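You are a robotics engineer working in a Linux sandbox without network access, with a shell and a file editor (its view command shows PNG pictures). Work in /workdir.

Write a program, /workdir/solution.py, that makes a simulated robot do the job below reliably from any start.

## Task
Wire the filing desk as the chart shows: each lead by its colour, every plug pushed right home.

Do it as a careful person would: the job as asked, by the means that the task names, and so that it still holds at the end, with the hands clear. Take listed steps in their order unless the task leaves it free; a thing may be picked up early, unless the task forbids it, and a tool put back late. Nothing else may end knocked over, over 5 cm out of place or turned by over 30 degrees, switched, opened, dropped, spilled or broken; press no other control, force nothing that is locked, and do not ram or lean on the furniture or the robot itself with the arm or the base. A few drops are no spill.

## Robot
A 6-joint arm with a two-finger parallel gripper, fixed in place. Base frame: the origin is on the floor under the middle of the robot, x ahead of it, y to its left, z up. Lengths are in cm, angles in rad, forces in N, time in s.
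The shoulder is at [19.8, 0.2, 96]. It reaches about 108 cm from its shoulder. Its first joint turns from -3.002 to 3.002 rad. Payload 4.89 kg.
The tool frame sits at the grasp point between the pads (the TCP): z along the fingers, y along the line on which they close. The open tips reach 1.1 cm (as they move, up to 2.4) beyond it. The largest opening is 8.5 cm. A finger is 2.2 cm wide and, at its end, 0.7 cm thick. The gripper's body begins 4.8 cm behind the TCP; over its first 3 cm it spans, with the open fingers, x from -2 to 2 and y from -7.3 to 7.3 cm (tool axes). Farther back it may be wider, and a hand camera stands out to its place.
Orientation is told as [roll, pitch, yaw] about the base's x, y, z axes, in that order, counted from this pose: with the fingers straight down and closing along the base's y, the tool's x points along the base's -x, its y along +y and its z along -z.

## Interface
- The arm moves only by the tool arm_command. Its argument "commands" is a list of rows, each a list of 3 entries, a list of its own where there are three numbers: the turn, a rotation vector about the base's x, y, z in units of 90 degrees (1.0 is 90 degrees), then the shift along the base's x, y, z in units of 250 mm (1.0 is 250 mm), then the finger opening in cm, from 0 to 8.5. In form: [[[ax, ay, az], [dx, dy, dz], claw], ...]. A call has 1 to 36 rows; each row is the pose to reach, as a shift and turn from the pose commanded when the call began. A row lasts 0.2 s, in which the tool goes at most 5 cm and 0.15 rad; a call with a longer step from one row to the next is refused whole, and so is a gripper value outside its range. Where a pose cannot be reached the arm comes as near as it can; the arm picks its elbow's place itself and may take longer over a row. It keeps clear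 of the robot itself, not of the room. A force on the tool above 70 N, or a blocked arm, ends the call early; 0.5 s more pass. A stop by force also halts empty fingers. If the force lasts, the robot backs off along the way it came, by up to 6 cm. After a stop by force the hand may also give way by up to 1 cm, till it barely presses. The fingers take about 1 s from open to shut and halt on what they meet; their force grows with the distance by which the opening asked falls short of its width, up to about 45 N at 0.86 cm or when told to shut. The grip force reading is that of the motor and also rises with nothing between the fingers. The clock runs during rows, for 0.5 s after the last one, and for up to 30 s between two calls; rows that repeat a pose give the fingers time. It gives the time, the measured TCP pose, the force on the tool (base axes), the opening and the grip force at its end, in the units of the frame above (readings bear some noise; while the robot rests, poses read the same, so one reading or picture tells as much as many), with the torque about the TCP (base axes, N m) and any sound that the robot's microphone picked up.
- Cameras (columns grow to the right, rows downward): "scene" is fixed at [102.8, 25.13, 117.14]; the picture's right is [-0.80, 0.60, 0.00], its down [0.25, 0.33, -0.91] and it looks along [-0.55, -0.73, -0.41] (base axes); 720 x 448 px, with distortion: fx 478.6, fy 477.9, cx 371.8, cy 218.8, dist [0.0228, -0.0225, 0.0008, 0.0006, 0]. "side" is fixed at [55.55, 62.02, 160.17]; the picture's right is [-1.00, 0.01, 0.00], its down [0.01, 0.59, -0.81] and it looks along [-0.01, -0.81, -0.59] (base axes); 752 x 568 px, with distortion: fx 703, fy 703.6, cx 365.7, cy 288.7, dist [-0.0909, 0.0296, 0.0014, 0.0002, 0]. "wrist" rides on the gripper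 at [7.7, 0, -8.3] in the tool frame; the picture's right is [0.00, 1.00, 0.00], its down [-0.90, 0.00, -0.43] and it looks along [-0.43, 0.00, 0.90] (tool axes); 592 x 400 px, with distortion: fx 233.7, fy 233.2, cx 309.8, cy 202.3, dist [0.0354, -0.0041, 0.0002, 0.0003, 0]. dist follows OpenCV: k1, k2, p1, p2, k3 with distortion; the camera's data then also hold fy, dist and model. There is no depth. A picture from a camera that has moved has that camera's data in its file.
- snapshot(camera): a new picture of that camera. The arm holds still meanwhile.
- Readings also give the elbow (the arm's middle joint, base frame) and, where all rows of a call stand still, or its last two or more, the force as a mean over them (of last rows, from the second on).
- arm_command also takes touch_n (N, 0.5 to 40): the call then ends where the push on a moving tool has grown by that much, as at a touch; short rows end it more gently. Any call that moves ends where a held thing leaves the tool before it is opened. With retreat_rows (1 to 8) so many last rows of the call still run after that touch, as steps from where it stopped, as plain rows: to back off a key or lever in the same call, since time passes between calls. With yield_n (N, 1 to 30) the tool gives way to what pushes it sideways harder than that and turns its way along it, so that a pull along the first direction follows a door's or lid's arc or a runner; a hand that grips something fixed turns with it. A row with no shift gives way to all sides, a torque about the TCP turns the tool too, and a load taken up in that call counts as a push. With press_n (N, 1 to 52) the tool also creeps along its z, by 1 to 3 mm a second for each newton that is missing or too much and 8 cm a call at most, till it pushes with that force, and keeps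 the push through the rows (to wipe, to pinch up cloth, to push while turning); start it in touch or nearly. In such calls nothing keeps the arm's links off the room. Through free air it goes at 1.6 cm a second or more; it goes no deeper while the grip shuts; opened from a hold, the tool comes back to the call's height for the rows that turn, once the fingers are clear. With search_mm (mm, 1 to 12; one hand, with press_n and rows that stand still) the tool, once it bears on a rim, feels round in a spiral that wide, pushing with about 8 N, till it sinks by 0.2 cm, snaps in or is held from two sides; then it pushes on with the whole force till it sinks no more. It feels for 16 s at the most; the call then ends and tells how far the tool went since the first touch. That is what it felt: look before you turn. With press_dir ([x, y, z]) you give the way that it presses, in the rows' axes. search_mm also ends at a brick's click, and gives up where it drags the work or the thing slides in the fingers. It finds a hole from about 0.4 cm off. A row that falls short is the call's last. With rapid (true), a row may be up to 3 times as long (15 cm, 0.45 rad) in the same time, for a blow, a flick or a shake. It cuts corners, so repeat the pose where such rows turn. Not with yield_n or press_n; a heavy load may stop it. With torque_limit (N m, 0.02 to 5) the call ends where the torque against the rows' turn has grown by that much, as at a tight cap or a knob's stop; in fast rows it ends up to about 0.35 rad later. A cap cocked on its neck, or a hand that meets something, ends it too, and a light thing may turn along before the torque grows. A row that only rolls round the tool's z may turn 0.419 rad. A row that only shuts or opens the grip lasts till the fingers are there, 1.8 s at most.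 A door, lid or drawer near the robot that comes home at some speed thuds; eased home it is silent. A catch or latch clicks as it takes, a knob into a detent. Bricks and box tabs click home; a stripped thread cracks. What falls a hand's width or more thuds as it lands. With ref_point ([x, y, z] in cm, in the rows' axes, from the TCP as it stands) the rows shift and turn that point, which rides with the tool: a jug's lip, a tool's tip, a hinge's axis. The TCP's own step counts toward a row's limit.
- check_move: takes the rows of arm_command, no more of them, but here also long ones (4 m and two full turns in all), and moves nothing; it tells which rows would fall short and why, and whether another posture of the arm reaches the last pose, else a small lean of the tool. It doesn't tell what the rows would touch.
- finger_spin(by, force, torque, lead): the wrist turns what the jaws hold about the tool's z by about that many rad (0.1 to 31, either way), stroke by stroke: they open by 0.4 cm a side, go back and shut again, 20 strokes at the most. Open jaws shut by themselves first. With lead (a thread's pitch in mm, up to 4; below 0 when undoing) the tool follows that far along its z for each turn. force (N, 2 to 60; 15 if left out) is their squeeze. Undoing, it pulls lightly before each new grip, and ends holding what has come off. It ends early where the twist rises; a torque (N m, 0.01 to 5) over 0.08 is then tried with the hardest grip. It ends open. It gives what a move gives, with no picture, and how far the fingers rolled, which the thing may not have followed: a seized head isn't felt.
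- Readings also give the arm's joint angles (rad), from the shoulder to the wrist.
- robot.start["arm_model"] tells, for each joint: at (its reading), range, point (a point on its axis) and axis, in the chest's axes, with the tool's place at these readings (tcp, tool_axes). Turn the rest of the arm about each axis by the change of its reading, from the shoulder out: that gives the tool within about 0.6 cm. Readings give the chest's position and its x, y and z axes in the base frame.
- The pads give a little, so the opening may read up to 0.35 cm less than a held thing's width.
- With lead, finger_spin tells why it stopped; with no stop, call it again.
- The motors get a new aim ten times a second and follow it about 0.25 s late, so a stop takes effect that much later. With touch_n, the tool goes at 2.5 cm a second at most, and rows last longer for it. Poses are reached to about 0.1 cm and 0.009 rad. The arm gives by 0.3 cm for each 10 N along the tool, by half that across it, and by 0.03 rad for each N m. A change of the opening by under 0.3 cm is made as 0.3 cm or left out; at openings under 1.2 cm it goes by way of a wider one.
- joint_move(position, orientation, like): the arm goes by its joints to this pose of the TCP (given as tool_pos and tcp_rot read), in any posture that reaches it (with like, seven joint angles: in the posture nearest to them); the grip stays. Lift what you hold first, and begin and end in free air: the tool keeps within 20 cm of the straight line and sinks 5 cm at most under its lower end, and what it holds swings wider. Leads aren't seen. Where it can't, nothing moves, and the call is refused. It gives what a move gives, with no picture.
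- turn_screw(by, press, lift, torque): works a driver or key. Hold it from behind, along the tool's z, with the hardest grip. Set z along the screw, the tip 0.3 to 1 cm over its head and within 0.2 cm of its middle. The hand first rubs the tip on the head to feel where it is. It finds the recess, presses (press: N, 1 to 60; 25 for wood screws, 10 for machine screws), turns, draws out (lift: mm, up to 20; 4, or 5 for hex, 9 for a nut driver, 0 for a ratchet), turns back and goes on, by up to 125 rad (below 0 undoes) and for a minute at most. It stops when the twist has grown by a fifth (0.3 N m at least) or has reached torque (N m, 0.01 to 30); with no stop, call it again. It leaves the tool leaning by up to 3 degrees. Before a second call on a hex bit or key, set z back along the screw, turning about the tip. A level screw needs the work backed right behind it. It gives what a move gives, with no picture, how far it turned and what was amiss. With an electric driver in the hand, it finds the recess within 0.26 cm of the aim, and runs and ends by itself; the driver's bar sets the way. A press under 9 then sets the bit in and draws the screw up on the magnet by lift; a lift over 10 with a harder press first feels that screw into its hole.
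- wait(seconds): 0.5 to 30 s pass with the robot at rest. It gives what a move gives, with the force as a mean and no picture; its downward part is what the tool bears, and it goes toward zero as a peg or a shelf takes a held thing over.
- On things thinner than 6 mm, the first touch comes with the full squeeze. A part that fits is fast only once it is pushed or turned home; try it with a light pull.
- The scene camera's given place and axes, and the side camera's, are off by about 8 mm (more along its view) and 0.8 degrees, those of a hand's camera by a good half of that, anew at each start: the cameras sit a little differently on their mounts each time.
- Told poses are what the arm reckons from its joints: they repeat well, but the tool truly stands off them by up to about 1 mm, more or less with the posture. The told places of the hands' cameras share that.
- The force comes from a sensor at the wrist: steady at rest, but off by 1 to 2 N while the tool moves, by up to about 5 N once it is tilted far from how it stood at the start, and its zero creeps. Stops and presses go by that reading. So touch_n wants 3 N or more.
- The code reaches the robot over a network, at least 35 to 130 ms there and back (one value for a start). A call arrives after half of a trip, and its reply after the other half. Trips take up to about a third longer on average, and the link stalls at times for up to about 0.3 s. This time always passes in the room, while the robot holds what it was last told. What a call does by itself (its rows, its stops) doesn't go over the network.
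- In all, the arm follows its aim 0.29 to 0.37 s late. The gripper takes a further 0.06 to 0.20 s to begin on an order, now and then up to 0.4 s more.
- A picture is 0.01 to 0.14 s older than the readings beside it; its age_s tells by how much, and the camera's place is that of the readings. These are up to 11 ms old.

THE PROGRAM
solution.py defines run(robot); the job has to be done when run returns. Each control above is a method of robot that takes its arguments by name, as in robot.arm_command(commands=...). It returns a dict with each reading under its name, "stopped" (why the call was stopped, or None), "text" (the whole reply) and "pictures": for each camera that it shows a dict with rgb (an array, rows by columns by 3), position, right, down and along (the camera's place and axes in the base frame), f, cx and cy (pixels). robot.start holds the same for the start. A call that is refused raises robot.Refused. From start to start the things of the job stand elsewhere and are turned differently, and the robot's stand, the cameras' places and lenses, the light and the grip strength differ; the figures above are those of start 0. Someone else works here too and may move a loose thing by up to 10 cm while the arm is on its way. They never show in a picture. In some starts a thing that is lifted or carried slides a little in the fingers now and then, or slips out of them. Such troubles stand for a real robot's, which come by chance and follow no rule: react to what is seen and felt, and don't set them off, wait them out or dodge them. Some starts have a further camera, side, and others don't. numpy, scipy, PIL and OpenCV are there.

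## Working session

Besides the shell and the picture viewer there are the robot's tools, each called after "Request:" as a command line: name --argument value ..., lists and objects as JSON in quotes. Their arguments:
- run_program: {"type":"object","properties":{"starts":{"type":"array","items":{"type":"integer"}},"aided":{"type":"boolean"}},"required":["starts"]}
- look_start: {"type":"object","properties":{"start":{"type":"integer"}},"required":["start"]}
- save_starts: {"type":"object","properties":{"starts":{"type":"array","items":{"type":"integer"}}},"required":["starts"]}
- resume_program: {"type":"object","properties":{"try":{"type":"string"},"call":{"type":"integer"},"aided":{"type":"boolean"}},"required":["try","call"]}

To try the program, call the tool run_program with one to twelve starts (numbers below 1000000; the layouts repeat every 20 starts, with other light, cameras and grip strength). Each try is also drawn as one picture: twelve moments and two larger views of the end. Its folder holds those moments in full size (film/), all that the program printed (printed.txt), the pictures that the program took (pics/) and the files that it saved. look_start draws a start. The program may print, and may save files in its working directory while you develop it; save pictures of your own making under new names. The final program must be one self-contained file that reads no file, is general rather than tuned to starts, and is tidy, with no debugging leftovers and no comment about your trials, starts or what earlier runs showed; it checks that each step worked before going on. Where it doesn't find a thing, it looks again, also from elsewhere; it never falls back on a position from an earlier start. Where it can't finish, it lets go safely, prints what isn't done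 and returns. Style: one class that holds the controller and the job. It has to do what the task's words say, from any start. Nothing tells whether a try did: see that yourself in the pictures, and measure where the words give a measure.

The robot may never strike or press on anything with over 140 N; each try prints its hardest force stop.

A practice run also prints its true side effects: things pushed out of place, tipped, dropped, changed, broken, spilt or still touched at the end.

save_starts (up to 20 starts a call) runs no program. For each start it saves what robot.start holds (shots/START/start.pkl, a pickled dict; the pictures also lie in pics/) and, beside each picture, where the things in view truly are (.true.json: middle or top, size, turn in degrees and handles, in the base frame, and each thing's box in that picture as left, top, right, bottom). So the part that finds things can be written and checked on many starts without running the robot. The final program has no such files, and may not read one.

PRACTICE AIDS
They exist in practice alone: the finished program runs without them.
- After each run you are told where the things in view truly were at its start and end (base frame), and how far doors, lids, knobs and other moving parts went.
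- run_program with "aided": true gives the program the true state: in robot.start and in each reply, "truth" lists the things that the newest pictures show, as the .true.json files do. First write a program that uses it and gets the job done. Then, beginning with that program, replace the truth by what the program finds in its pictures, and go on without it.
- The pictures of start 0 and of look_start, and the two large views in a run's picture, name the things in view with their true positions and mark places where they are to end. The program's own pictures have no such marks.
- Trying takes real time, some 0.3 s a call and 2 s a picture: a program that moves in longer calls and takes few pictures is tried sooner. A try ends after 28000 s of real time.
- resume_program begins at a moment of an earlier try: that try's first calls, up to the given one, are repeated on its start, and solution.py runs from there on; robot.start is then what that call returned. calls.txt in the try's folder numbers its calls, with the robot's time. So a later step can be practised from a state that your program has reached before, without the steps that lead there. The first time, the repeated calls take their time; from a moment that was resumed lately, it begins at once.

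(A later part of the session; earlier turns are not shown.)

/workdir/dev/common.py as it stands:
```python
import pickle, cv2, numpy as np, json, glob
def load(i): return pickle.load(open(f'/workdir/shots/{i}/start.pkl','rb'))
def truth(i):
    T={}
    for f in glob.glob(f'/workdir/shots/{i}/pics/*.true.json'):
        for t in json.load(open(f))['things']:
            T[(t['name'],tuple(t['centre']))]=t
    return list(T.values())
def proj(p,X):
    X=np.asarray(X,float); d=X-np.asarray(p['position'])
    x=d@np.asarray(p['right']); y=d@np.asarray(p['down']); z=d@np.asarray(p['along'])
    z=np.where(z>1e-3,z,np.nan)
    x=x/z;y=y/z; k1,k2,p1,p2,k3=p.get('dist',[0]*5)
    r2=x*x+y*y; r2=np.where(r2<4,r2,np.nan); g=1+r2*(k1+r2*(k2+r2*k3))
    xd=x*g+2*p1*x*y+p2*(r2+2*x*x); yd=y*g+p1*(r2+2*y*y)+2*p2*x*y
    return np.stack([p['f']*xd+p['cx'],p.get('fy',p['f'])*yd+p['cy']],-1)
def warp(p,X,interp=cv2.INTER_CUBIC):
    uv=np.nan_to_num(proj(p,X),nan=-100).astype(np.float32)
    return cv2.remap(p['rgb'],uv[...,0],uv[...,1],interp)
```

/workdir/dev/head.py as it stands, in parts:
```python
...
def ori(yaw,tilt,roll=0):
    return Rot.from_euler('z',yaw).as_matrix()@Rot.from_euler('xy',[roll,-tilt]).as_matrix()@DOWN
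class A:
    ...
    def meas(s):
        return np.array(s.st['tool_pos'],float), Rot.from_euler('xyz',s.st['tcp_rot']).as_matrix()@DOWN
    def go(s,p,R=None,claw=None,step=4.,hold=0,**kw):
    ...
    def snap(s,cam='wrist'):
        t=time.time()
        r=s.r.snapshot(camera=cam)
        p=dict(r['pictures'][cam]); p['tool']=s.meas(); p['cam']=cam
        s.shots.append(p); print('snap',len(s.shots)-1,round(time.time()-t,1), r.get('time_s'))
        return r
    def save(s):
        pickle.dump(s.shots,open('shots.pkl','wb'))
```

```bash
cd /workdir; grep -v -E "^(time_s|tool_pos|tcp_rot|contact_f|ft_t|grip_w|grasp_f|joint|elbow|chest|snap)" runs/004_start16/printed.txt | cut -c1-260 | head -42; python3 - <<'E'
import pickle,cv2,numpy as np
S=pickle.load(open('runs/004_start16/shots.pkl','rb'))
ims=[cv2.resize(S[i]['rgb'][::-1,::-1,::-1][0:280,130:430],None,fx=2,fy=2,interpolation=cv2.INTER_CUBIC) for i in (6,7,8,10,11,12)]
cv2.imwrite('view/a.jpg',np.vstack([np.hstack(ims[:3]),np.hstack(ims[3:])]))
E
```

```text
go [60. 20. 95.] err [-0.01  0.01 -0.03] [ 0.004  0.004 -0.   ] F [0.3, -0.6, -0.4] w 8.51 0.1 stop None t 2.4 real 1.2
go [ 68.  -11.   77.5] err [ 0.    0.05 -0.01] [0.002 0.    0.   ] F [0.1, 0.1, -0.1] w 8.51 0.1 stop None t 6.1 real 1.9
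go [ 68.  -11.   72.5] err [0.01 0.04 1.07] [0.002 0.    0.   ] F [-0.2, -0.5, 0.2] w 8.51 0.3 stop stopped in row 29: the force on the tool changed by as much as was asked; the commanded pose now lies on the row's line, as far along as the tool got t 12.5 rea
stopped in row 29: the force on the tool changed by as much as was asked; the commanded pose now lies on the row's line, as far along as the tool got
go [ 68.  -11.   77.5] err [-0.08 -0.04 -0.02] [0.002 0.    0.   ] F [0.5, -0.2, -0.9] w 5.04 0.0 stop None t 14.5 real 1.0
go [ 68.  -11.   72.5] err [-0.08 -0.05  2.08] [0.002 0.    0.   ] F [0.5, -1.0, 0.2] w 5.04 0.0 stop stopped in row 23: the force on the tool changed by as much as was asked; the commanded pose now lies on the row's line, as far along as the tool got t 19.7 r
stopped in row 23: the force on the tool changed by as much as was asked; the commanded pose now lies on the row's line, as far along as the tool got
go [ 68.  -11.   77.5] err [ 0.03 -0.01 -0.01] [0.002 0.    0.   ] F [0.4, 0.0, -1.3] w 3.52 0.1 stop None t 21.7 real 0.9
go [ 68.  -11.   72.5] err [0.05 0.   2.29] [0.002 0.    0.   ] F [-0.2, 0.0, -0.6] w 3.52 0.0 stop stopped in row 22: the force on the tool changed by as much as was asked; the commanded pose now lies on the row's line, as far along as the tool got t 26.6 rea
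stopped in row 22: the force on the tool changed by as much as was asked; the commanded pose now lies on the row's line, as far along as the tool got
go [ 68.  -11.   77.5] err [ 0.03  0.03 -0.05] [0.002 0.    0.   ] F [-0.1, -0.4, -0.9] w 2.53 0.1 stop None t 28.6 real 1.0
go [ 68.  -11.   72.5] err [0.02 0.03 2.36] [0.002 0.    0.   ] F [0.3, 0.2, -0.4] w 2.53 0.1 stop stopped in row 21: the force on the tool changed by as much as was asked; the commanded pose now lies on the row's line, as far along as the tool got t 33.3 real
stopped in row 21: the force on the tool changed by as much as was asked; the commanded pose now lies on the row's line, as far along as the tool got
go [ 68.  -11.   77.5] err [ 0.    0.   -0.04] [0.004 0.    0.   ] F [0.0, -0.4, -0.3] w 1.68 0.0 stop None t 35.4 real 1.0
go [ 68.  -11.   72.5] err [0.01 0.02 2.4 ] [0.002 0.    0.   ] F [0.1, 0.3, -0.3] w 1.68 0.0 stop stopped in row 20: the force on the tool changed by as much as was asked; the commanded pose now lies on the row's line, as far along as the tool got t 40.0 real
stopped in row 20: the force on the tool changed by as much as was asked; the commanded pose now lies on the row's line, as far along as the tool got
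go [ 68.  -11.   77.5] err [-0.01  0.01  0.02] [0.002 0.    0.   ] F [0.1, -0.6, -0.9] w 0.0 29.6 stop None t 42.0 real 1.2
go [ 68.  -11.   72.5] err [-0.05 -0.06  2.38] [0.004 0.    0.   ] F [0.3, -0.5, -0.1] w 0.0 30.4 stop stopped in row 21: the force on the tool changed by as much as was asked; the commanded pose now lies on the row's line, as far along as the tool got t 46.8 
stopped in row 21: the force on the tool changed by as much as was asked; the commanded pose now lies on the row's line, as far along as the tool got
go [ 68. -11.  80.] err [0.02 0.   0.02] [-0.    -0.002 -0.001] F [-0.1, 0.4, -0.6] w 3.2 0.0 stop None t 48.1 real 0.8
go [72.23 24.   79.81] err [ 0.03  0.1  -0.04] [-0.002 -0.001 -0.001] F [-0.5, 0.0, -0.2] w 3.2 0.0 stop None t 50.6 real 1.4
go [72.23 24.   75.16] err [ 0.03  0.03 -0.03] [-0.    -0.001 -0.001] F [-0.2, 0.5, 0.3] w 3.2 0.1 stop None t 52.5 real 1.2
go [72.23 24.   75.16] err [ 0.03  0.04 -0.04] [-0.    -0.001 -0.001] F [-0.5, 0.5, 0.1] w 1.73 38.2 stop None t 54.5 real 1.7
go [72.23 24.   78.11] err [ 0.01  0.04 -0.  ] [-0.    -0.001 -0.001] F [-0.6, -0.2, -0.3] w 1.73 38.3 stop None t 56.0 real 2.1
go [75.13 20.25 78.11] err [ 0.05  0.04 -0.02] [-0.    -0.002 -0.001] F [-0.8, 0.9, -0.4] w 1.73 38.2 stop None t 57.9 real 2.8
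go [75.93 20.25 78.11] err [ 0.04  0.04 -0.07] [-0.    -0.001 -0.001] F [-0.6, 0.1, 0.0] w 1.73 37.4 stop None t 59.3 real 1.9
go [76.08 20.25 78.11] err [ 0.04  0.02 -0.05] [-0.    -0.002 -0.001] F [-0.6, 0.2, -0.6] w 1.73 37.9 stop None t 60.6 real 1.6
go [76.23 20.25 78.11] err [ 0.02  0.02 -0.07] [-0.    -0.002 -0.001] F [-1.2, 0.2, -0.3] w 1.73 38.1 stop None t 62.0 real 1.4
go [76.38 20.25 78.11] err [-0.04  0.   -0.05] [ 0.002 -0.001  0.   ] F [-2.9, 0.9, 0.2] w 1.73 37.5 stop None t 63.3 real 1.6
go [76.53 20.25 78.11] err [-0.18  0.01 -0.04] [ 0.     0.005 -0.002] F [-8.9, -0.8, 1.3] w 1.73 38.0 stop None t 64.6 real 1.3
go [76.68 20.25 78.11] err [-0.32  0.   -0.03] [0.    0.008 0.   ] F [-12.6, -1.0, 2.5] w 1.68 37.4 stop None t 66.0 real 1.4
go [76.83 20.25 78.11] err [-0.46  0.   -0.02] [0.    0.012 0.   ] F [-16.4, -1.2, 3.2] w 1.68 37.7 stop None t 67.3 real 1.1
go [76.98 20.25 78.11] err [-0.6   0.   -0.01] [-0.     0.015  0.002] F [-20.6, -1.1, 4.0] w 1.68 37.7 stop None t 68.7 real 1.4
go [77.13 20.25 78.11] err [-0.75  0.01 -0.01] [-0.002  0.017 -0.   ] F [-23.6, -2.7, 4.3] w 1.68 37.9 stop None t 70.0 real 1.5
go [77.28 20.25 78.11] err [-0.89  0.   -0.  ] [-0.002  0.022 -0.   ] F [-27.9, -2.6, 5.3] w 1.68 38.0 stop None t 71.4 real 1.8
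go [77.43 20.25 78.11] err [-1.01  0.   -0.  ] [-0.002  0.025  0.002] F [-32.0, -3.0, 5.8] w 1.68 38.0 stop None t 72.7 real 1.2
go [77.58 20.25 78.11] err [-1.16  0.01  0.01] [-0.003  0.029 -0.001] F [-36.5, -2.8, 6.5] w 1.68 37.9 stop None t 74.0 real 1.5
go [77.73 20.25 78.11] err [-1.29  0.01  0.02] [-0.005  0.036 -0.001] F [-43.4, -4.5, 7.5] w 1.68 37.2 stop None t 75.5 real 1.7
```

View /workdir/view/a.jpg

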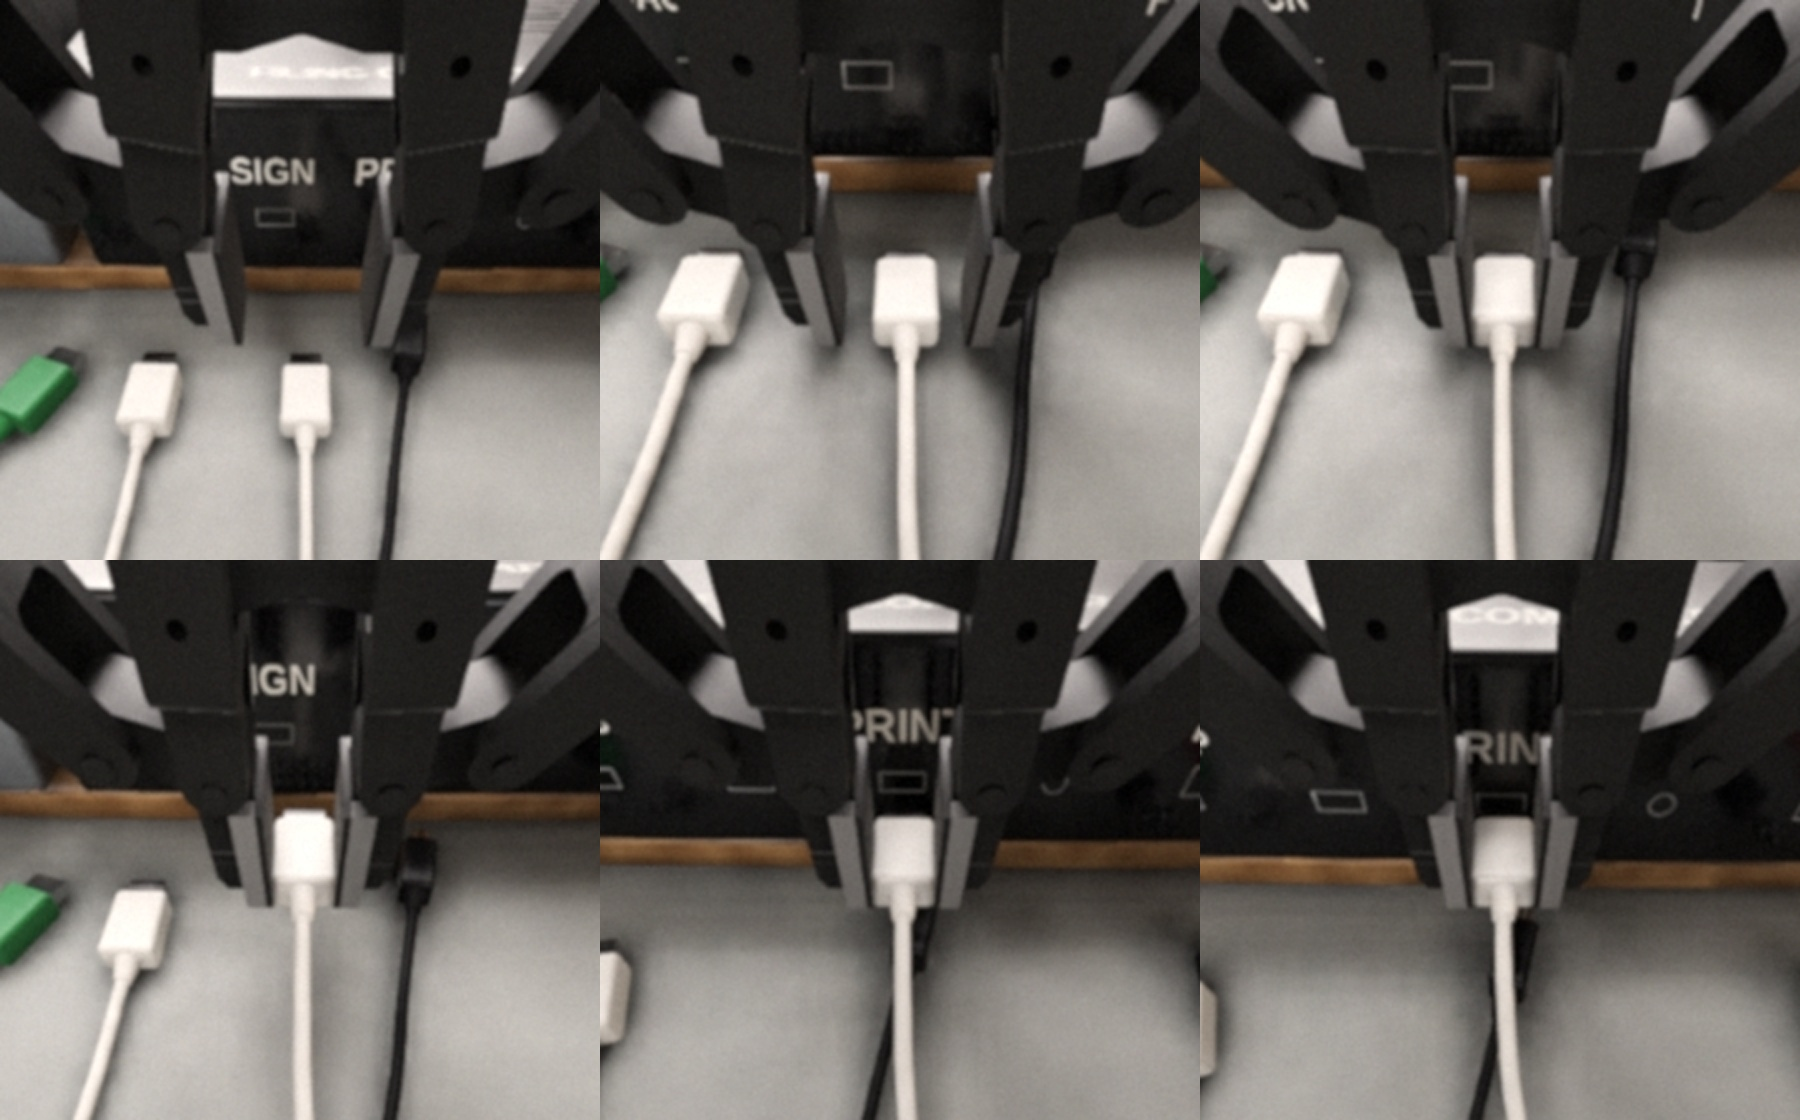

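```bash
cd /workdir; python3 - <<'E'
import sys; sys.path.insert(0,'dev')
from common import *
S=pickle.load(open('runs/003_start16/shots.pkl','rb'))
k=80
def front(i,y,r=1.4):
    g=np.arange(r,-r,-1/k)
    Z,Y=np.meshgrid(g[20:-20]+76,g+y,indexing='ij')
    im=warp(S[i],np.stack([np.full_like(Y,79.3),Y,Z],-1))[...,::-1].copy()
    im=(255*(im/255.)**0.6).astype(np.uint8)
    return im
ims=[front(11,46),front(10,37.45),front(9,25),front(8,15.4),front(15,10.6),front(7,3.6),front(6,-1.55),front(5,-12.2),front(4,-22.55),front(4,-27.8),front(12,46),front(19,-22.55),front(14,25),front(17,-1.55)]
cv2.imwrite('view/a.jpg',np.vstack([np.hstack(ims[:7]),np.hstack(ims[7:])]))
E
```

```text
(no output)
```

View /workdir/view/a.jpg

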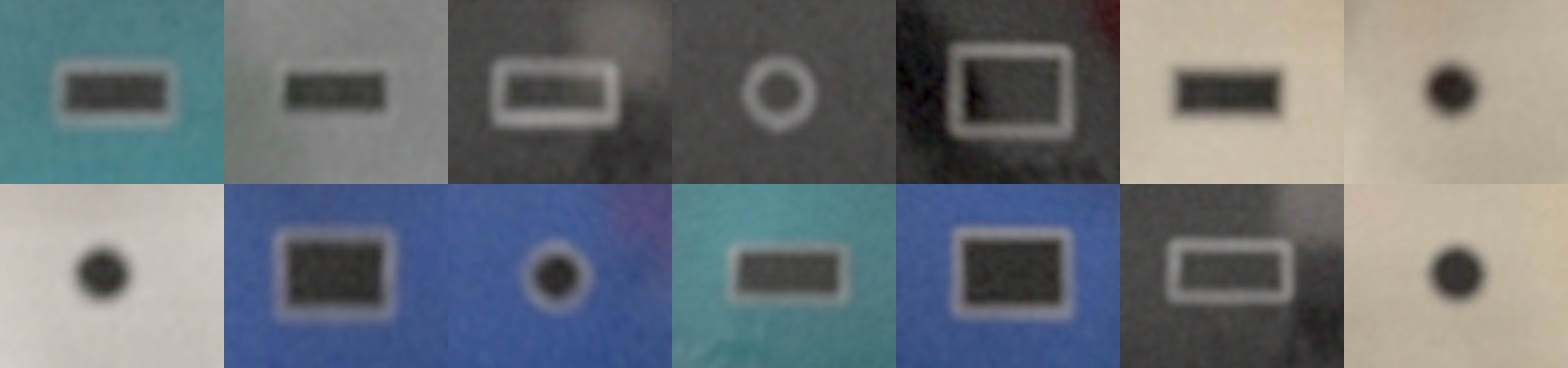

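```bash
cd /workdir; cat dev/head.py > solution.py; cat >> solution.py <<'E'
def run(robot):
    a=A(robot)
    a.go([60,35,95],ori(0,0))
    k=0
    for y in [42,32,22,12,2,-8,-16,-24]:
        for yaw,tilt,roll,x,z in [(0,0.1,0,76,80),(0.6,0.3,0,73,80),(-0.6,0.3,0,73,80),(0,0.7,0,72,82),(0,0.2,0.4 if y<10 else -0.4,73,82)]:
            a.go([x,y,z],ori(yaw,tilt,roll),hold=2); a.snap()
    a.go([70,0,95],ori(0,0))
    a.save()
E
cat > dev/sock.py <<'E'
from common import *
from scipy.spatial.transform import Rotation as Rot
from scipy.optimize import least_squares
KIND='uuuuubnubbbbnb'
BG=[.4,.45,.1,.1,.1,.1,.1,.8,.8,.9,.9,.9,.25,.25]
def templ(kind,bg,k,blur):
    r=(1.0,0.8); u=np.arange(-int(r[0]*k),int(r[0]*k)+1)/k; v=np.arange(-int(r[1]*k),int(r[1]*k)+1)/k
    U,V=np.meshgrid(u,v)
    if kind=='b': d=np.hypot(U,V)-0.31
    else:
        h={'u':(0.64,0.265),'n':(0.63,0.44)}[kind]; d=np.maximum(abs(U)-h[0],abs(V)-h[1])
    s=lambda x:np.clip(x*k+0.5,0,1)
    t=0.1+(0.6-0.1)*s(d)+(bg-0.6)*s(d-0.12)
    return cv2.GaussianBlur(t.astype(np.float32),(0,0),blur*k)
def find(p,c,e,i,rad=0.6,k=30):
    dist=np.linalg.norm(c-p['position'])
    t=templ(KIND[i],BG[i],k,0.9*dist/p['f'])
    nu=t.shape[1]//2+int(rad*k); nv=t.shape[0]//2+int(rad*k)
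    U,V=np.meshgrid(np.arange(-nu,nu+1)/k,np.arange(-nv,nv+1)/k)
    X=c+U[...,None]*e+V[...,None]*np.array([0,0,1.])
    uv=proj(p,X); h,w=p['rgb'].shape[:2]
    if not (np.all(uv>0) and np.all(uv[...,0]<w-1) and np.all(uv[...,1]<h-1)): return None
    im=warp(p,X).astype(np.float32).mean(2)
    r=cv2.matchTemplate(im,t,cv2.TM_CCOEFF_NORMED)
    j,i_=np.unravel_index(r.argmax(),r.shape)
    if min(i_,j)==0 or j==r.shape[0]-1 or i_==r.shape[1]-1: return None
    sub=lambda a,b,c:0.5*(a-c)/(a-2*b+c)
    du=(i_+sub(*r[j,i_-1:i_+2])-int(rad*k))/k; dv=(j+sub(*r[j-1:j+2,i_])-int(rad*k))/k
    return proj(p,c+du*e+dv*np.array([0,0,1.])),r[j,i_]
def corr(p,h):
    M=np.array([p['right'],p['down'],p['along']]).T
    q=dict(p); q['position']=p['position']+M@h[:3]; M=M@Rot.from_rotvec(h[3:6]).as_matrix()
    q['right'],q['down'],q['along']=M.T
    if len(h)>6: q['f']=p['f']*(1+h[6]); q['fy']=p['fy']*(1+h[6]); q['cx']=p['cx']+h[7]*100; q['cy']=p['cy']+h[8]*100
    return q
E
```

```text
(no output)
```

Request:
run_program --starts '[16]'

```text
start 16: the program ran to its end; ended at 105 s after 82 calls; force stops 0; side effects: none; picture: runs/005_start16/film.png
truly, at the start (base frame, cm): green lead middle [65.8, 39.1, 72.8]; green plug middle [75.8, 39.7, 73.0], turned -111.0 degrees; green plug middle [73.4, 33.6, 73.0], turned -111.0 degrees; purple lead middle [59.6, 45.5, 72.8]; purple plug middle [68.4, 48.0, 73.0], turned -91.0 degrees; purple plug middle [68.4, 43.0, 73.0], turned -91.0 degrees; white lead middle [64.3, 26.7, 72.8]; white plug middle [73.3, 29.5, 73.0], turned -90.0 degrees; white plug middle [73.3, 24.0, 73.0], turned -90.0 degrees; yellow lead middle [60.4, -7.2, 72.7]; yellow plug middle [74.0, -3.2, 73.1], turned -113.0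 degrees; yellow plug middle [67.1, -19.8, 73.1], turned -112.0 degrees; red lead middle [64.3, 4.8, 72.8]; red plug middle [73.5, 6.1, 73.1], turned -98.0 degrees; red plug middle [72.8, 1.0, 73.1], turned -98.0 degrees; black lead middle [65.6, 17.2, 72.8]
truly, at the end (base frame, cm): green lead middle [65.8, 39.1, 72.8]; green plug middle [75.8, 39.7, 73.0], turned -111.0 degrees; green plug middle [73.4, 33.6, 73.0], turned -111.0 degrees; purple lead middle [59.6, 45.5, 72.8]; purple plug middle [68.4, 48.0, 73.0], turned -91.0 degrees; purple plug middle [68.4, 43.0, 73.0], turned -91.0 degrees; white lead middle [64.3, 26.7, 72.8]; white plug middle [73.3, 29.5, 73.0], turned -90.0 degrees; white plug middle [73.3, 24.0, 73.0], turned -90.0 degrees; yellow lead middle [60.4, -7.2, 72.7]; yellow plug middle [74.0, -3.2, 73.1], turned -113.0 degrees; yellow plug middle [67.1, -19.8, 73.1], turned -112.0 degrees; red lead middle [64.3, 4.8, 72.8]; red plug middle [73.5, 6.1, 73.1], turned -98.0 degrees; red plug middle [72.8, 1.0, 73.1], turned -98.0 degrees; black lead middle [65.6, 17.2, 72.8]
8.51 0.1 stop None t 60.2 real 1.8
snap 22 0.5 None
go [72.  2. 82.] err [-0.07  0.05  0.02] [ 0.002 -0.     0.001] F [-2.4, 1.7, -1.0] w 8.51 0.0 stop None t 62.6 real 1.4
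snap 23 0.7 None
go [73.  2. 82.] err [-0.01  0.    0.  ] [ 0.005 -0.003 -0.001] F [-2.5, 1.3, -0.9] w 8.51 0.1 stop None t 65.1 real 1.4
snap 24 0.5 None
go [76. -8. 80.] err [-0.04  0.    0.  ] [ 0.002 -0.003 -0.002] F [-0.5, 0.3, 0.0] w 8.51 0.1 stop None t 67.1 real 1.2
snap 25 0.5 None
go [73. -8. 80.] err [0. 0. 0.] [-0.  0. -0.] F [-1.2, 0.6, 0.2] w 8.51 0.0 stop None t 69.5 real 1.6
snap 26 0.7 None
go [73. -8. 80.] err [-0.03  0.03 -0.04] [ 0.005 -0.001  0.004] F [-0.5, 0.0, -0.8] w 8.51 0.1 stop None t 72.7 real 2.0
snap 27 0.5 None
go [72. -8. 82.] err [-0.01  0.    0.04] [-0.002  0.002  0.001] F [-2.6, 1.6, -0.9] w 8.51 0.0 stop None t 75.1 real 1.4
snap 28 0.7 None
go [73. -8. 82.] err [-0.01  0.03  0.  ] [-0.    -0.001 -0.004] F [-2.6, 0.9, -0.7] w 8.51 0.0 stop None t 77.5 real 1.3
snap 29 0.5 None
go [ 76. -16.  80.] err [0.01 0.02 0.05] [ 0.     0.001 -0.003] F [-0.1, 0.4, -0.2] w 8.51 0.1 stop None t 79.6 real 1.0
snap 30 0.5 None
go [ 73. -16.  80.] err [-0.02  0.02  0.01] [ 0.002  0.002 -0.001] F [-1.2, 0.9, -0.6] w 8.51 0.1 stop None t 82.0 real 1.5
snap 31 0.8 None
go [ 73. -16.  80.] err [0.03 0.   0.01] [0. 0. 0.] F [-0.5, -0.5, -0.5] w 8.51 0.2 stop None t 85.2 real 2.0
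snap 32 0.5 None
go [ 72. -16.  82.] err [-0.06  0.04  0.1 ] [0.002 0.003 0.   ] F [-2.1, 1.4, -0.6] w 8.51 0.1 stop None t 87.6 real 1.6
snap 33 0.7 None
go [ 73. -16.  82.] err [-0.06  0.01  0.  ] [ 0.005 -0.002 -0.003] F [-2.5, 0.5, -0.9] w 8.51 0.1 stop None t 90.0 real 1.4
snap 34 0.5 None
go [ 76. -24.  80.] err [0.02 0.03 0.01] [-0.002 -0.001 -0.   ] F [0.0, 0.3, -0.7] w 8.51 0.0 stop None t 92.0 real 1.3
snap 35 0.6 None
go [ 73. -24.  80.] err [ 0.04  0.   -0.01] [0.002 0.001 0.001] F [-1.5, 0.6, -0.2] w 8.51 0.0 stop None t 94.5 real 1.6
snap 36 0.8 None
go [ 73. -24.  80.] err [-0.02  0.08  0.06] [0.    0.004 0.   ] F [-0.3, -0.9, -1.1] w 8.51 0.1 stop None t 97.7 real 2.0
snap 37 0.6 None
go [ 72. -24.  82.] err [0.01 0.03 0.04] [ 0.002 -0.    -0.002] F [-2.3, 1.8, -1.0] w 8.51 0.1 stop None t 100.1 real 1.3
snap 38 0.7 None
go [ 73. -24.  82.] err [-0.05  0.05 -0.02] [ 0.001 -0.003 -0.002] F [-1.3, 1.1, -0.6] w 8.51 0.0 stop None t 102.5 real 1.5
snap 39 0.6 None
go [70.  0. 95.] err [-0.03  0.01  0.06] [-0.    -0.002 -0.002] F [0.3, -0.2, -1.1] w 8.51 0.1 stop None t 104.7 real 1.4
```

```bash
cd /workdir; sed -i 's/^DOWN=/_L=open("log.txt","w")\ndef print(*a): _L.write(" ".join(map(str,a))+"\\n"); _L.flush()\nDOWN=/' dev/head.py; cat > dev/ba1.py <<'E'
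import sys; sys.path.insert(0,'/workdir/dev')
from sock import *
S=pickle.load(open('runs/005_start16/shots.pkl','rb'))+pickle.load(open('runs/003_start16/shots.pkl','rb'))[4:]
Y=np.array([46,37.45,29.8,25,20.2,15.4,10.6,3.6,-1.55,-8,-12.2,-16.4,-22.55,-27.8])
P=np.stack([np.full(14,79.3),Y,np.full(14,76.)],1)
h=np.zeros(6); e=np.array([0,-1.,0])
for it,nh in enumerate([6,6,9]):
    obs=[]
    for j,p in enumerate(S):
        q=corr(p,h)
        for i in range(14):
            if np.linalg.norm(P[i]-p['position'])>24: continue
            r=find(q,P[i],e,i)
            if r and r[1]>0.85: obs.append((j,i,r[0]))
    def res(x):
        Q=[corr(p,x[:nh]) for p in S]; PP=x[nh:].reshape(-1,3)
        return np.concatenate([proj(Q[j],PP[i])-uv for j,i,uv in obs])
    x=np.r_[h[:6],np.zeros(nh-6),P.ravel()]
    r=least_squares(res,x,loss='soft_l1',f_scale=0.3); h=r.x[:nh]; P=r.x[nh:].reshape(-1,3)
    print(len(obs),np.round(h,4),np.median(abs(r.fun)),np.sqrt(np.mean(r.fun**2)))
    if it>0: print(np.round(P,3).T, np.round(P[0,1]-P[:,1],3))
E
python3 dev/ba1.py
```

```text
164 [ 0.0984  0.2858 -0.0243 -0.002   0.0003 -0.0064] 0.1175022466667599 0.21982625585638926
164 [ 0.0991  0.2835 -0.0244 -0.0022  0.0003 -0.0064] 0.11607842800518142 0.21982296066453966
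[[  79.479   79.456   79.44    79.461   79.455   79.462   79.451   79.453
    79.426   79.443   79.428   79.456   79.441 -608.821]
 [  46.085   37.575   29.979   25.184   20.381   15.584   10.779    3.77
    -1.421   -7.822  -12.032  -16.214  -22.417  802.779]
 [  76.246   76.267   76.28    76.272   76.276   76.263   76.28    76.27
    76.283   76.281   76.293   76.278   76.3   -589.486]] [   0.       8.51    16.106   20.901   25.704   30.501   35.306   42.315
   47.506   53.907   58.117   62.299   68.502 -756.694]
164 [ 9.350e-02  2.823e-01 -2.010e-02 -1.300e-03  2.000e-04 -6.300e-03
 -6.000e-04 -8.000e-04 -2.200e-03] 0.11472613995408665 0.21858025216356372
[[ 7.947800e+01  7.945600e+01  7.943700e+01  7.946000e+01  7.945200e+01
   7.946100e+01  7.944900e+01  7.945200e+01  7.942400e+01  7.944100e+01
   7.942700e+01  7.945400e+01  7.944000e+01 -7.627312e+03]
 [ 4.608300e+01  3.757400e+01  2.997800e+01  2.518200e+01  2.038000e+01
   1.558200e+01  1.077800e+01  3.768000e+00 -1.423000e+00 -7.824000e+00
  -1.203400e+01 -1.621500e+01 -2.241900e+01 -3.765810e+02]
 [ 7.624600e+01  7.626600e+01  7.628200e+01  7.627300e+01  7.627800e+01
   7.626500e+01  7.628100e+01  7.627200e+01  7.628400e+01  7.628200e+01
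   7.629400e+01  7.627900e+01  7.630100e+01 -5.505756e+03]] [  0.      8.509  16.105  20.901  25.703  30.501  35.305  42.315  47.505
  53.906  58.117  62.298  68.502 422.664]
```

```bash
cd /workdir; cat dev/head.py > solution.py; cat >> solution.py <<'E'
def run(robot):
    a=A(robot)
    a.go([60,20,95],ori(0,0))
    th=0.2
    R=ori(0,th)
    def tcp(c,R,d=1.85): return np.array(c)-d*R[:,2]
    a.go(tcp([72.4,24,78],R),R,claw=3.2)
    a.go(tcp([72.4,24,73.35],R),step=1)
    a.go(a.p,claw=0,hold=2); a.snap()
    z=73.35+3.25
    a.go(tcp([72.4,24,z],R),step=2)
    a.go(tcp([75.5,20.36,z],R),step=2); a.snap()
    for x in np.arange(76.3,79,0.15):
        r=a.go(tcp([x,20.36,z],R),hold=2)
        print(r['text'].split('chest axes')[1].split('\n',1)[-1], r['ft_torque'])
        if r['contact_force'][0]<-45: break
    a.snap()
    for x in np.arange(x,75.5,-0.2):
        r=a.go(tcp([x,20.36,z],R),hold=1)
        print(r['text'].split('chest axes')[1].split('\n',1)[-1], r['ft_torque'])
        if r['contact_force'][0]>45: break
    a.snap()
    a.save()
E
```

```text
(no output)
```

Request:
run_program --starts '[16]'

```text
start 16: the program ran to its end; ended at 57 s after 47 calls; force stops 0; side effects: efile white lead b is still touched; picture: runs/006_start16/film.png
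truly, at the start (base frame, cm): green lead middle [65.8, 39.1, 72.8]; green plug middle [75.8, 39.7, 73.0], turned -111.0 degrees; green plug middle [73.4, 33.6, 73.0], turned -111.0 degrees; purple lead middle [59.6, 45.5, 72.8]; purple plug middle [68.4, 48.0, 73.0], turned -91.0 degrees; purple plug middle [68.4, 43.0, 73.0], turned -91.0 degrees; white lead middle [64.3, 26.7, 72.8]; white plug middle [73.3, 29.5, 73.0], turned -90.0 degrees; white plug middle [73.3, 24.0, 73.0], turned -90.0 degrees; yellow lead middle [60.4, -7.2, 72.7]; yellow plug middle [74.0, -3.2, 73.1], turned -113.0 degrees; yellow plug middle [67.1, -19.8, 73.1], turned -112.0 degrees; red lead middle [64.3, 4.8, 72.8]; red plug middle [73.5, 6.1, 73.1], turned -98.0 degrees; red plug middle [72.8, 1.0, 73.1], turned -98.0 degrees; black lead middle [65.6, 17.2, 72.8]
truly, at the end (base frame, cm): green lead middle [65.8, 39.1, 72.8]; green plug middle [75.8, 39.7, 73.0], turned -111.0 degrees; green plug middle [73.4, 33.6, 73.0], turned -111.0 degrees; purple lead middle [59.6, 45.5, 72.8]; purple plug middle [68.4, 48.0, 73.0], turned -91.0 degrees; purple plug middle [68.4, 43.0, 73.0], turned -91.0 degrees; white lead middle [66.5, 22.6, 73.8]; white plug middle [73.6, 29.4, 73.0], turned -66.0 degrees; white plug middle [76.2, 20.4, 76.4], turned -90.0 degrees; yellow lead middle [60.4, -7.2, 72.7]; yellow plug middle [74.0, -3.2, 73.1], turned -113.0 degrees; yellow plug middle [67.1, -19.8, 73.1], turned -112.0 degrees; red lead middle [64.3, 4.8, 72.8]; red plug middle [73.5, 6.1, 73.1], turned -98.0 degrees; red plug middle [72.8, 1.0, 73.1], turned -98.0 degrees; black lead middle [65.6, 17.2, 72.8]
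```

```bash
cd /workdir; d=$(ls -d runs/* | tail -1); cat $d/log.txt | sed 's/: \[\[1.*\]\]//' | tr '\n' ' ' | sed 's/go \[/\n[/g' | cut -c1-250
```

```text
[60. 20. 95.] err [-0.01 -0.02 -0.03] [ 0.004  0.004 -0.   ] F [0.5, -0.3, -0.5] w 8.51 0.1 stop None t 2.4 real 1.7 
[72.03 24.   79.81] err [-0.   -0.01  0.07] [-0.003  0.003 -0.003] F [-0.5, 0.0, -0.2] w 3.2 0.1 stop None t 4.1 real 1.2 
[72.03 24.   75.16] err [-0.01  0.    0.01] [-0.003  0.001 -0.003] F [-0.3, 0.2, -0.5] w 3.2 0.0 stop None t 5.9 real 1.2 
[72.03 24.   75.16] err [-0.01  0.    0.01] [-0.002  0.001 -0.002] F [-0.3, 0.3, -0.6] w 1.68 37.5 stop None t 7.8 real 2.2 snap 0 0.8 None 
[72.03 24.   78.41] err [ 0.02 -0.02 -0.01] [-0.002  0.001 -0.002] F [-0.2, 0.2, -0.1] w 1.68 38.1 stop None t 9.1 real 2.2 
[75.13 20.36 78.41] err [-0.03  0.05 -0.02] [-0.002  0.001 -0.002] F [-0.6, 1.0, -0.6] w 1.68 38.0 stop None t 10.4 real 3.0 snap 1 0.7 None 
[75.93 20.36 78.41] err [-0.07  0.07 -0.02] [-0.002 -0.001 -0.002] F [-0.8, 0.3, -0.5] w 1.68 38.0 stop None t 11.8 real 2.4  [-0.08, -0.09, 0.02] 
[76.08 20.36 78.41] err [-0.08  0.04 -0.04] [-0.002 -0.001 -0.002] F [-1.0, 0.4, -0.3] w 1.68 37.7 stop None t 13.2 real 2.0  [-0.1, -0.14, 0.01] 
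[76.23 20.36 78.41] err [-0.03  0.04 -0.01] [-0.002  0.001 -0.002] F [-1.5, 0.6, -0.6] w 1.68 37.5 stop None t 14.5 real 2.3  [-0.09, -0.12, 0.0] 
[76.38 20.36 78.41] err [-0.11  0.04  0.01] [-0.002  0.003 -0.002] F [-4.3, 1.1, 0.1] w 1.68 37.5 stop None t 15.8 real 2.1  [-0.15, -0.13, -0.02] 
[76.53 20.36 78.41] err [-0.18  0.04  0.02] [-0.002  0.005 -0.   ] F [-6.1, 0.8, 1.2] w 1.68 37.6 stop None t 17.2 real 2.2  [-0.11, 0.03, 0.0] 
[76.68 20.36 78.41] err [-0.27  0.04  0.01] [-0.002  0.006 -0.   ] F [-6.8, 1.0, 1.1] w 1.68 37.7 stop None t 18.5 real 2.9  [-0.14, 0.04, -0.01] 
[76.83 20.36 78.41] err [-0.35  0.05  0.02] [-0.003  0.008 -0.003] F [-9.6, -0.6, 1.9] w 1.68 37.7 stop None t 19.9 real 1.9  [-0.15, 0.03, -0.05] 
[76.98 20.36 78.41] err [-0.4   0.04  0.02] [-0.003  0.01  -0.003] F [-13.0, -0.6, 2.4] w 1.68 37.6 stop None t 21.2 real 2.6  [-0.15, 0.08, -0.05] 
[77.13 20.36 78.41] err [-0.34  0.05  0.02] [-0.003  0.008 -0.003] F [-10.4, -0.8, 1.1] w 1.68 37.6 stop None t 22.6 real 2.6  [-0.11, 0.01, -0.04] 
[77.28 20.36 78.41] err [-0.29  0.04  0.01] [-0.003  0.008 -0.003] F [-10.1, -1.1, 0.4] w 1.68 37.7 stop None t 23.9 real 2.4 heard: snap [-0.07, 0.03, -0.04] 
[77.43 20.36 78.41] err [-0.42  0.03  0.02] [-0.003  0.01  -0.001] F [-14.4, -0.5, 1.3] w 1.68 37.5 stop None t 25.3 real 1.5  [-0.03, 0.04, 0.04] 
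[77.58 20.36 78.41] err [-0.57  0.03  0.02] [-0.005  0.011  0.001] F [-17.3, -1.8, 1.7] w 1.68 37.9 stop None t 26.6 real 1.7  [-0.09, 0.03, 0.06] 
[77.73 20.36 78.41] err [-0.71  0.03  0.03] [-0.005  0.015  0.001] F [-21.3, -1.9, 2.8] w 1.68 38.0 stop None t 28.0 real 2.4  [-0.08, 0.06, 0.05] 
[77.88 20.36 78.41] err [-0.86  0.03  0.03] [-0.005  0.017  0.001] F [-25.0, -1.6, 3.7] w 1.68 37.9 stop None t 29.3 real 2.3  [-0.11, 0.12, 0.02] 
[78.03 20.36 78.41] err [-0.97  0.03  0.03] [-0.005  0.024 -0.001] F [-31.5, -3.4, 4.7] w 1.68 37.7 stop None t 30.7 real 1.8  [-0.11, 0.26, -0.02] 
[78.18 20.36 78.41] err [-1.08  0.03 -0.  ] [-0.005  0.029 -0.001] F [-34.7, -3.3, 5.0] w 1.68 38.3 stop None t 32.0 real 1.9  [-0.1, 0.47, -0.03] 
[78.33 20.36 78.41] err [-1.2   0.03 -0.01] [-0.005  0.032 -0.001] F [-36.8, -1.6, 5.6] w 1.68 37.7 stop None t 33.4 real 2.1  [-0.08, 0.55, -0.02] 
[78.48 20.36 78.41] err [-1.28  0.02 -0.03] [-0.005  0.038 -0.001] F [-38.8, -3.3, 6.1] w 1.68 37.3 stop None t 34.7 real 2.7  [-0.13, 0.65, -0.04] 
[78.63 20.36 78.41] err [-1.34  0.02 -0.03] [-0.007  0.04  -0.001] F [-41.5, -3.6, 6.9] w 1.68 37.7 stop None t 36.0 real 1.8  [-0.05, 0.65, -0.02] snap 2 0.5 None 
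[78.63 20.36 78.41] err [-1.34  0.02 -0.03] [-0.007  0.04  -0.001] F [-41.4, -3.6, 6.8] w 1.68 37.9 stop None t 37.3 real 1.6  [-0.04, 0.64, -0.01] 
[78.43 20.36 78.41] err [-1.15  0.02 -0.03] [-0.007  0.038 -0.001] F [-35.3, -4.0, 6.0] w 1.68 37.8 stop None t 38.4 real 1.4  [-0.01, 0.66, 0.0] 
[78.23 20.36 78.41] err [-0.95  0.02 -0.04] [-0.007  0.034 -0.001] F [-30.4, -3.6, 3.3] w 1.68 37.6 stop None t 39.5 real 2.2  [-0.06, 0.61, -0.01] 
[78.03 20.36 78.41] err [-0.77  0.02 -0.05] [-0.006  0.029 -0.001] F [-24.1, -2.1, 1.7] w 1.68 37.9 stop None t 40.7 real 1.9  [-0.03, 0.48, 0.01] 
[77.83 20.36 78.41] err [-0.58  0.02 -0.06] [-0.005  0.024 -0.001] F [-19.2, -2.2, 1.1] w 1.68 37.8 stop None t 41.9 real 1.7  [0.01, 0.41, 0.01] 
[77.63 20.36 78.41] err [-0.42  0.05 -0.09] [-0.004  0.015 -0.001] F [-10.8, -1.9, -0.9] w 1.68 38.2 stop None t 43.0 real 1.7  [0.0, 0.19, 0.01] 
[77.43 20.36 78.41] err [-0.23  0.05 -0.1 ] [-0.003  0.012 -0.001] F [-7.0, -1.9, -1.7] w 1.68 37.7 stop None t 44.1 real 1.4  [-0.03, 0.14, 0.01] 
[77.23 20.36 78.41] err [-0.05  0.04 -0.12] [-0.004  0.005 -0.001] F [-1.5, -0.2, -3.8] w 1.68 37.6 stop None t 45.3 real 1.9  [-0.03, 0.0, 0.02] 
[77.03 20.36 78.41] err [ 0.14  0.04 -0.13] [-0.002 -0.001 -0.002] F [3.4, -0.3, -4.4] w 1.68 37.6 stop None t 46.4 real 1.3  [0.01, -0.06, 0.02] 
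[76.83 20.36 78.41] err [ 0.24  0.01 -0.12] [-0.002 -0.004 -0.   ] F [7.7, 1.0, -5.2] w 1.68 37.5 stop None t 47.6 real 1.8  [0.02, -0.14, 0.04] 
[76.63 20.36 78.41] err [ 0.23  0.03 -0.13] [-0.004 -0.003 -0.002] F [7.4, -0.1, -5.0] w 1.68 37.8 stop None t 48.7 real 1.7  [-0.04, -0.09, 0.0] 
[76.43 20.36 78.41] err [-0.01  0.06 -0.14] [-0.004  0.001 -0.003] F [0.6, -0.2, -2.8] w 1.68 38.4 stop None t 49.9 real 3.0 heard: pop [-0.09, 0.06, -0.02] 
[76.23 20.36 78.41] err [-0.    0.01 -0.02] [-0.002 -0.001 -0.002] F [-0.3, 0.2, -0.9] w 1.68 38.2 stop None t 51.0 real 2.7  [-0.05, -0.04, 0.0] 
[76.03 20.36 78.41] err [-0.    0.06  0.05] [-0.002 -0.001 -0.002] F [-0.5, 0.0, -0.1] w 1.68 37.2 stop None t 52.2 real 2.4  [-0.02, -0.05, 0.02] 
[75.83 20.36 78.41] err [-0.02 -0.01  0.05] [-0.002 -0.001 -0.002] F [-0.2, 0.7, -0.8] w 1.68 37.9 stop None t 53.3 real 1.8  [-0.12, -0.03, -0.01] 
[75.63 20.36 78.41] err [-0.04  0.    0.04] [-0.002 -0.001 -0.002] F [-0.6, 0.3, -0.1] w 1.68 38.3 stop None t 54.5 real 2.1  [-0.07, -0.07, 0.01] 
[75.43 20.36 78.41] err [-0.    0.04  0.06] [-0.002 -0.001 -0.002] F [-0.5, 0.4, -0.7] w 1.68 37.7 stop None t 55.6 real 1.7  [-0.07, -0.07, 0.0] 
[75.23 20.36 78.41] err [-0.06  0.04  0.02] [-0.004 -0.001 -0.003] F [0.1, 0.0, -0.9] w 1.68 38.2 stop None t 56.7 real 2.3  [-0.03, 0.02, 0.01] snap 3 0.7 None 
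```

```bash
cd /workdir; cat dev/head.py > solution.py; cat >> solution.py <<'E'
def run(robot):
    a=A(robot)
    out=open('res.txt','w')
    a.go([60,20,95],ori(0,0))
    th=0.2
    def tcp(c,R,d=1.85): return np.array(c)-d*R[:,2]
    for name,c,yaw,hh,sy in [('usb',(73.3,24.0),0,0.55,20.38),('barrel',(73.5,6.1),-8,0.6,-1.42),('rj',(67.1,-19.8),-22,0.65,-22.42)]:
        yaw=np.radians(yaw); g=np.array(c)-0.85*np.array([np.cos(yaw),np.sin(yaw)])
        R=ori(yaw,th)
        a.go(tcp([*g,80],R),R,claw=3.0)
        a.go(tcp([*g,73.35],R),step=2)
        a.go(a.p,claw=0,hold=2); a.snap()
        z=a.meas()[0][2]-a.p[2]+73.35+3.8-hh
        a.go(tcp([*g,z],R),step=2)
        R=ori(0,th)
        a.go(tcp([75.5,sy,z],R),R,step=2); a.snap()
        for dy,dz in [(0.4,0.4),(0.25,0),(-0.25,0),(0,0.25),(0,-0.25),(0.17,0),(-0.17,0),(0,0.17),(0,-0.17),(0.1,0),(-0.1,0),(0,0.1),(0,-0.1),(0,0)]:
            a.go(tcp([75.8,sy+dy,z+dz],R),R,step=0.5,hold=1)
            p0=a.meas()[0]
            r=a.go(tcp([77.45,sy+dy,z+dz],R),step=0.12,hold=2)
            p1=a.meas()[0]; ref=tcp([0,sy,z],R)
            out.write(f"{name} {dy} {dz} start {np.round(p0-ref,2)} end {np.round(p1-ref,2)} F {r['contact_force']} {r.get('heard')}")
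            if r['contact_force'][0]>-22 and not r.get('heard'):
                r=a.go(tcp([77.95,sy+dy,z+dz],R),step=0.12,hold=2); p1=a.meas()[0]
                out.write(f" | end {np.round(p1-ref,2)} F {r['contact_force']} {r.get('heard')}")
            if dy==0 and dz==0: a.snap(); out.write('\n'); break
            r=a.go(tcp([75.3,sy+dy,z+dz],R),step=0.3,hold=1)
            out.write(f" out {r.get('heard')} {r['contact_force'][0]}\n"); out.flush()
        a.go(a.p-[0.3,0,0]); a.go(a.p,claw=3.0,hold=3); a.go(a.p+[-1,0,5]); a.snap()
    a.save()
E
```

```text
(no output)
```

Request:
run_program --starts '[16]'

```text
start 16: the program ran to its end; ended at 425 s after 187 calls; force stops 0; side effects: none; picture: runs/007_start16/film.png
truly, at the start (base frame, cm): green lead middle [65.8, 39.1, 72.8]; green plug middle [75.8, 39.7, 73.0], turned -111.0 degrees; green plug middle [73.4, 33.6, 73.0], turned -111.0 degrees; purple lead middle [59.6, 45.5, 72.8]; purple plug middle [68.4, 48.0, 73.0], turned -91.0 degrees; purple plug middle [68.4, 43.0, 73.0], turned -91.0 degrees; white lead middle [64.3, 26.7, 72.8]; white plug middle [73.3, 29.5, 73.0], turned -90.0 degrees; white plug middle [73.3, 24.0, 73.0], turned -90.0 degrees; yellow lead middle [60.4, -7.2, 72.7]; yellow plug middle [74.0, -3.2, 73.1], turned -113.0 degrees; yellow plug middle [67.1, -19.8, 73.1], turned -112.0 degrees; red lead middle [64.3, 4.8, 72.8]; red plug middle [73.5, 6.1, 73.1], turned -98.0 degrees; red plug middle [72.8, 1.0, 73.1], turned -98.0 degrees; black lead middle [65.6, 17.2, 72.8]
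truly, at the end (base frame, cm): green lead middle [65.8, 39.1, 72.8]; green plug middle [75.8, 39.7, 73.0], turned -111.0 degrees; green plug middle [73.4, 33.6, 73.0], turned -111.0 degrees; purple lead middle [59.6, 45.5, 72.8]; purple plug middle [68.4, 48.0, 73.0], turned -91.0 degrees; purple plug middle [68.4, 43.0, 73.0], turned -91.0 degrees; white lead middle [67.7, 22.0, 74.0]; white plug middle [73.6, 29.3, 73.0], turned -65.0 degrees; white plug middle [78.3, 20.4, 76.3], turned -90.0 degrees; yellow lead middle [65.8, -11.9, 73.4]; yellow plug middle [74.0, -3.2, 73.1], turned -112.0 degrees; yellow plug middle [78.4, -22.4, 76.3], turned -90.0 degrees; red lead middle [68.5, -2.7, 74.5]; red plug middle [78.3, -1.4, 76.3], turned -90.0 degrees; red plug middle [74.8, 0.1, 73.3], turned -48.0 degrees; black lead middle [65.6, 17.2, 72.8]
```

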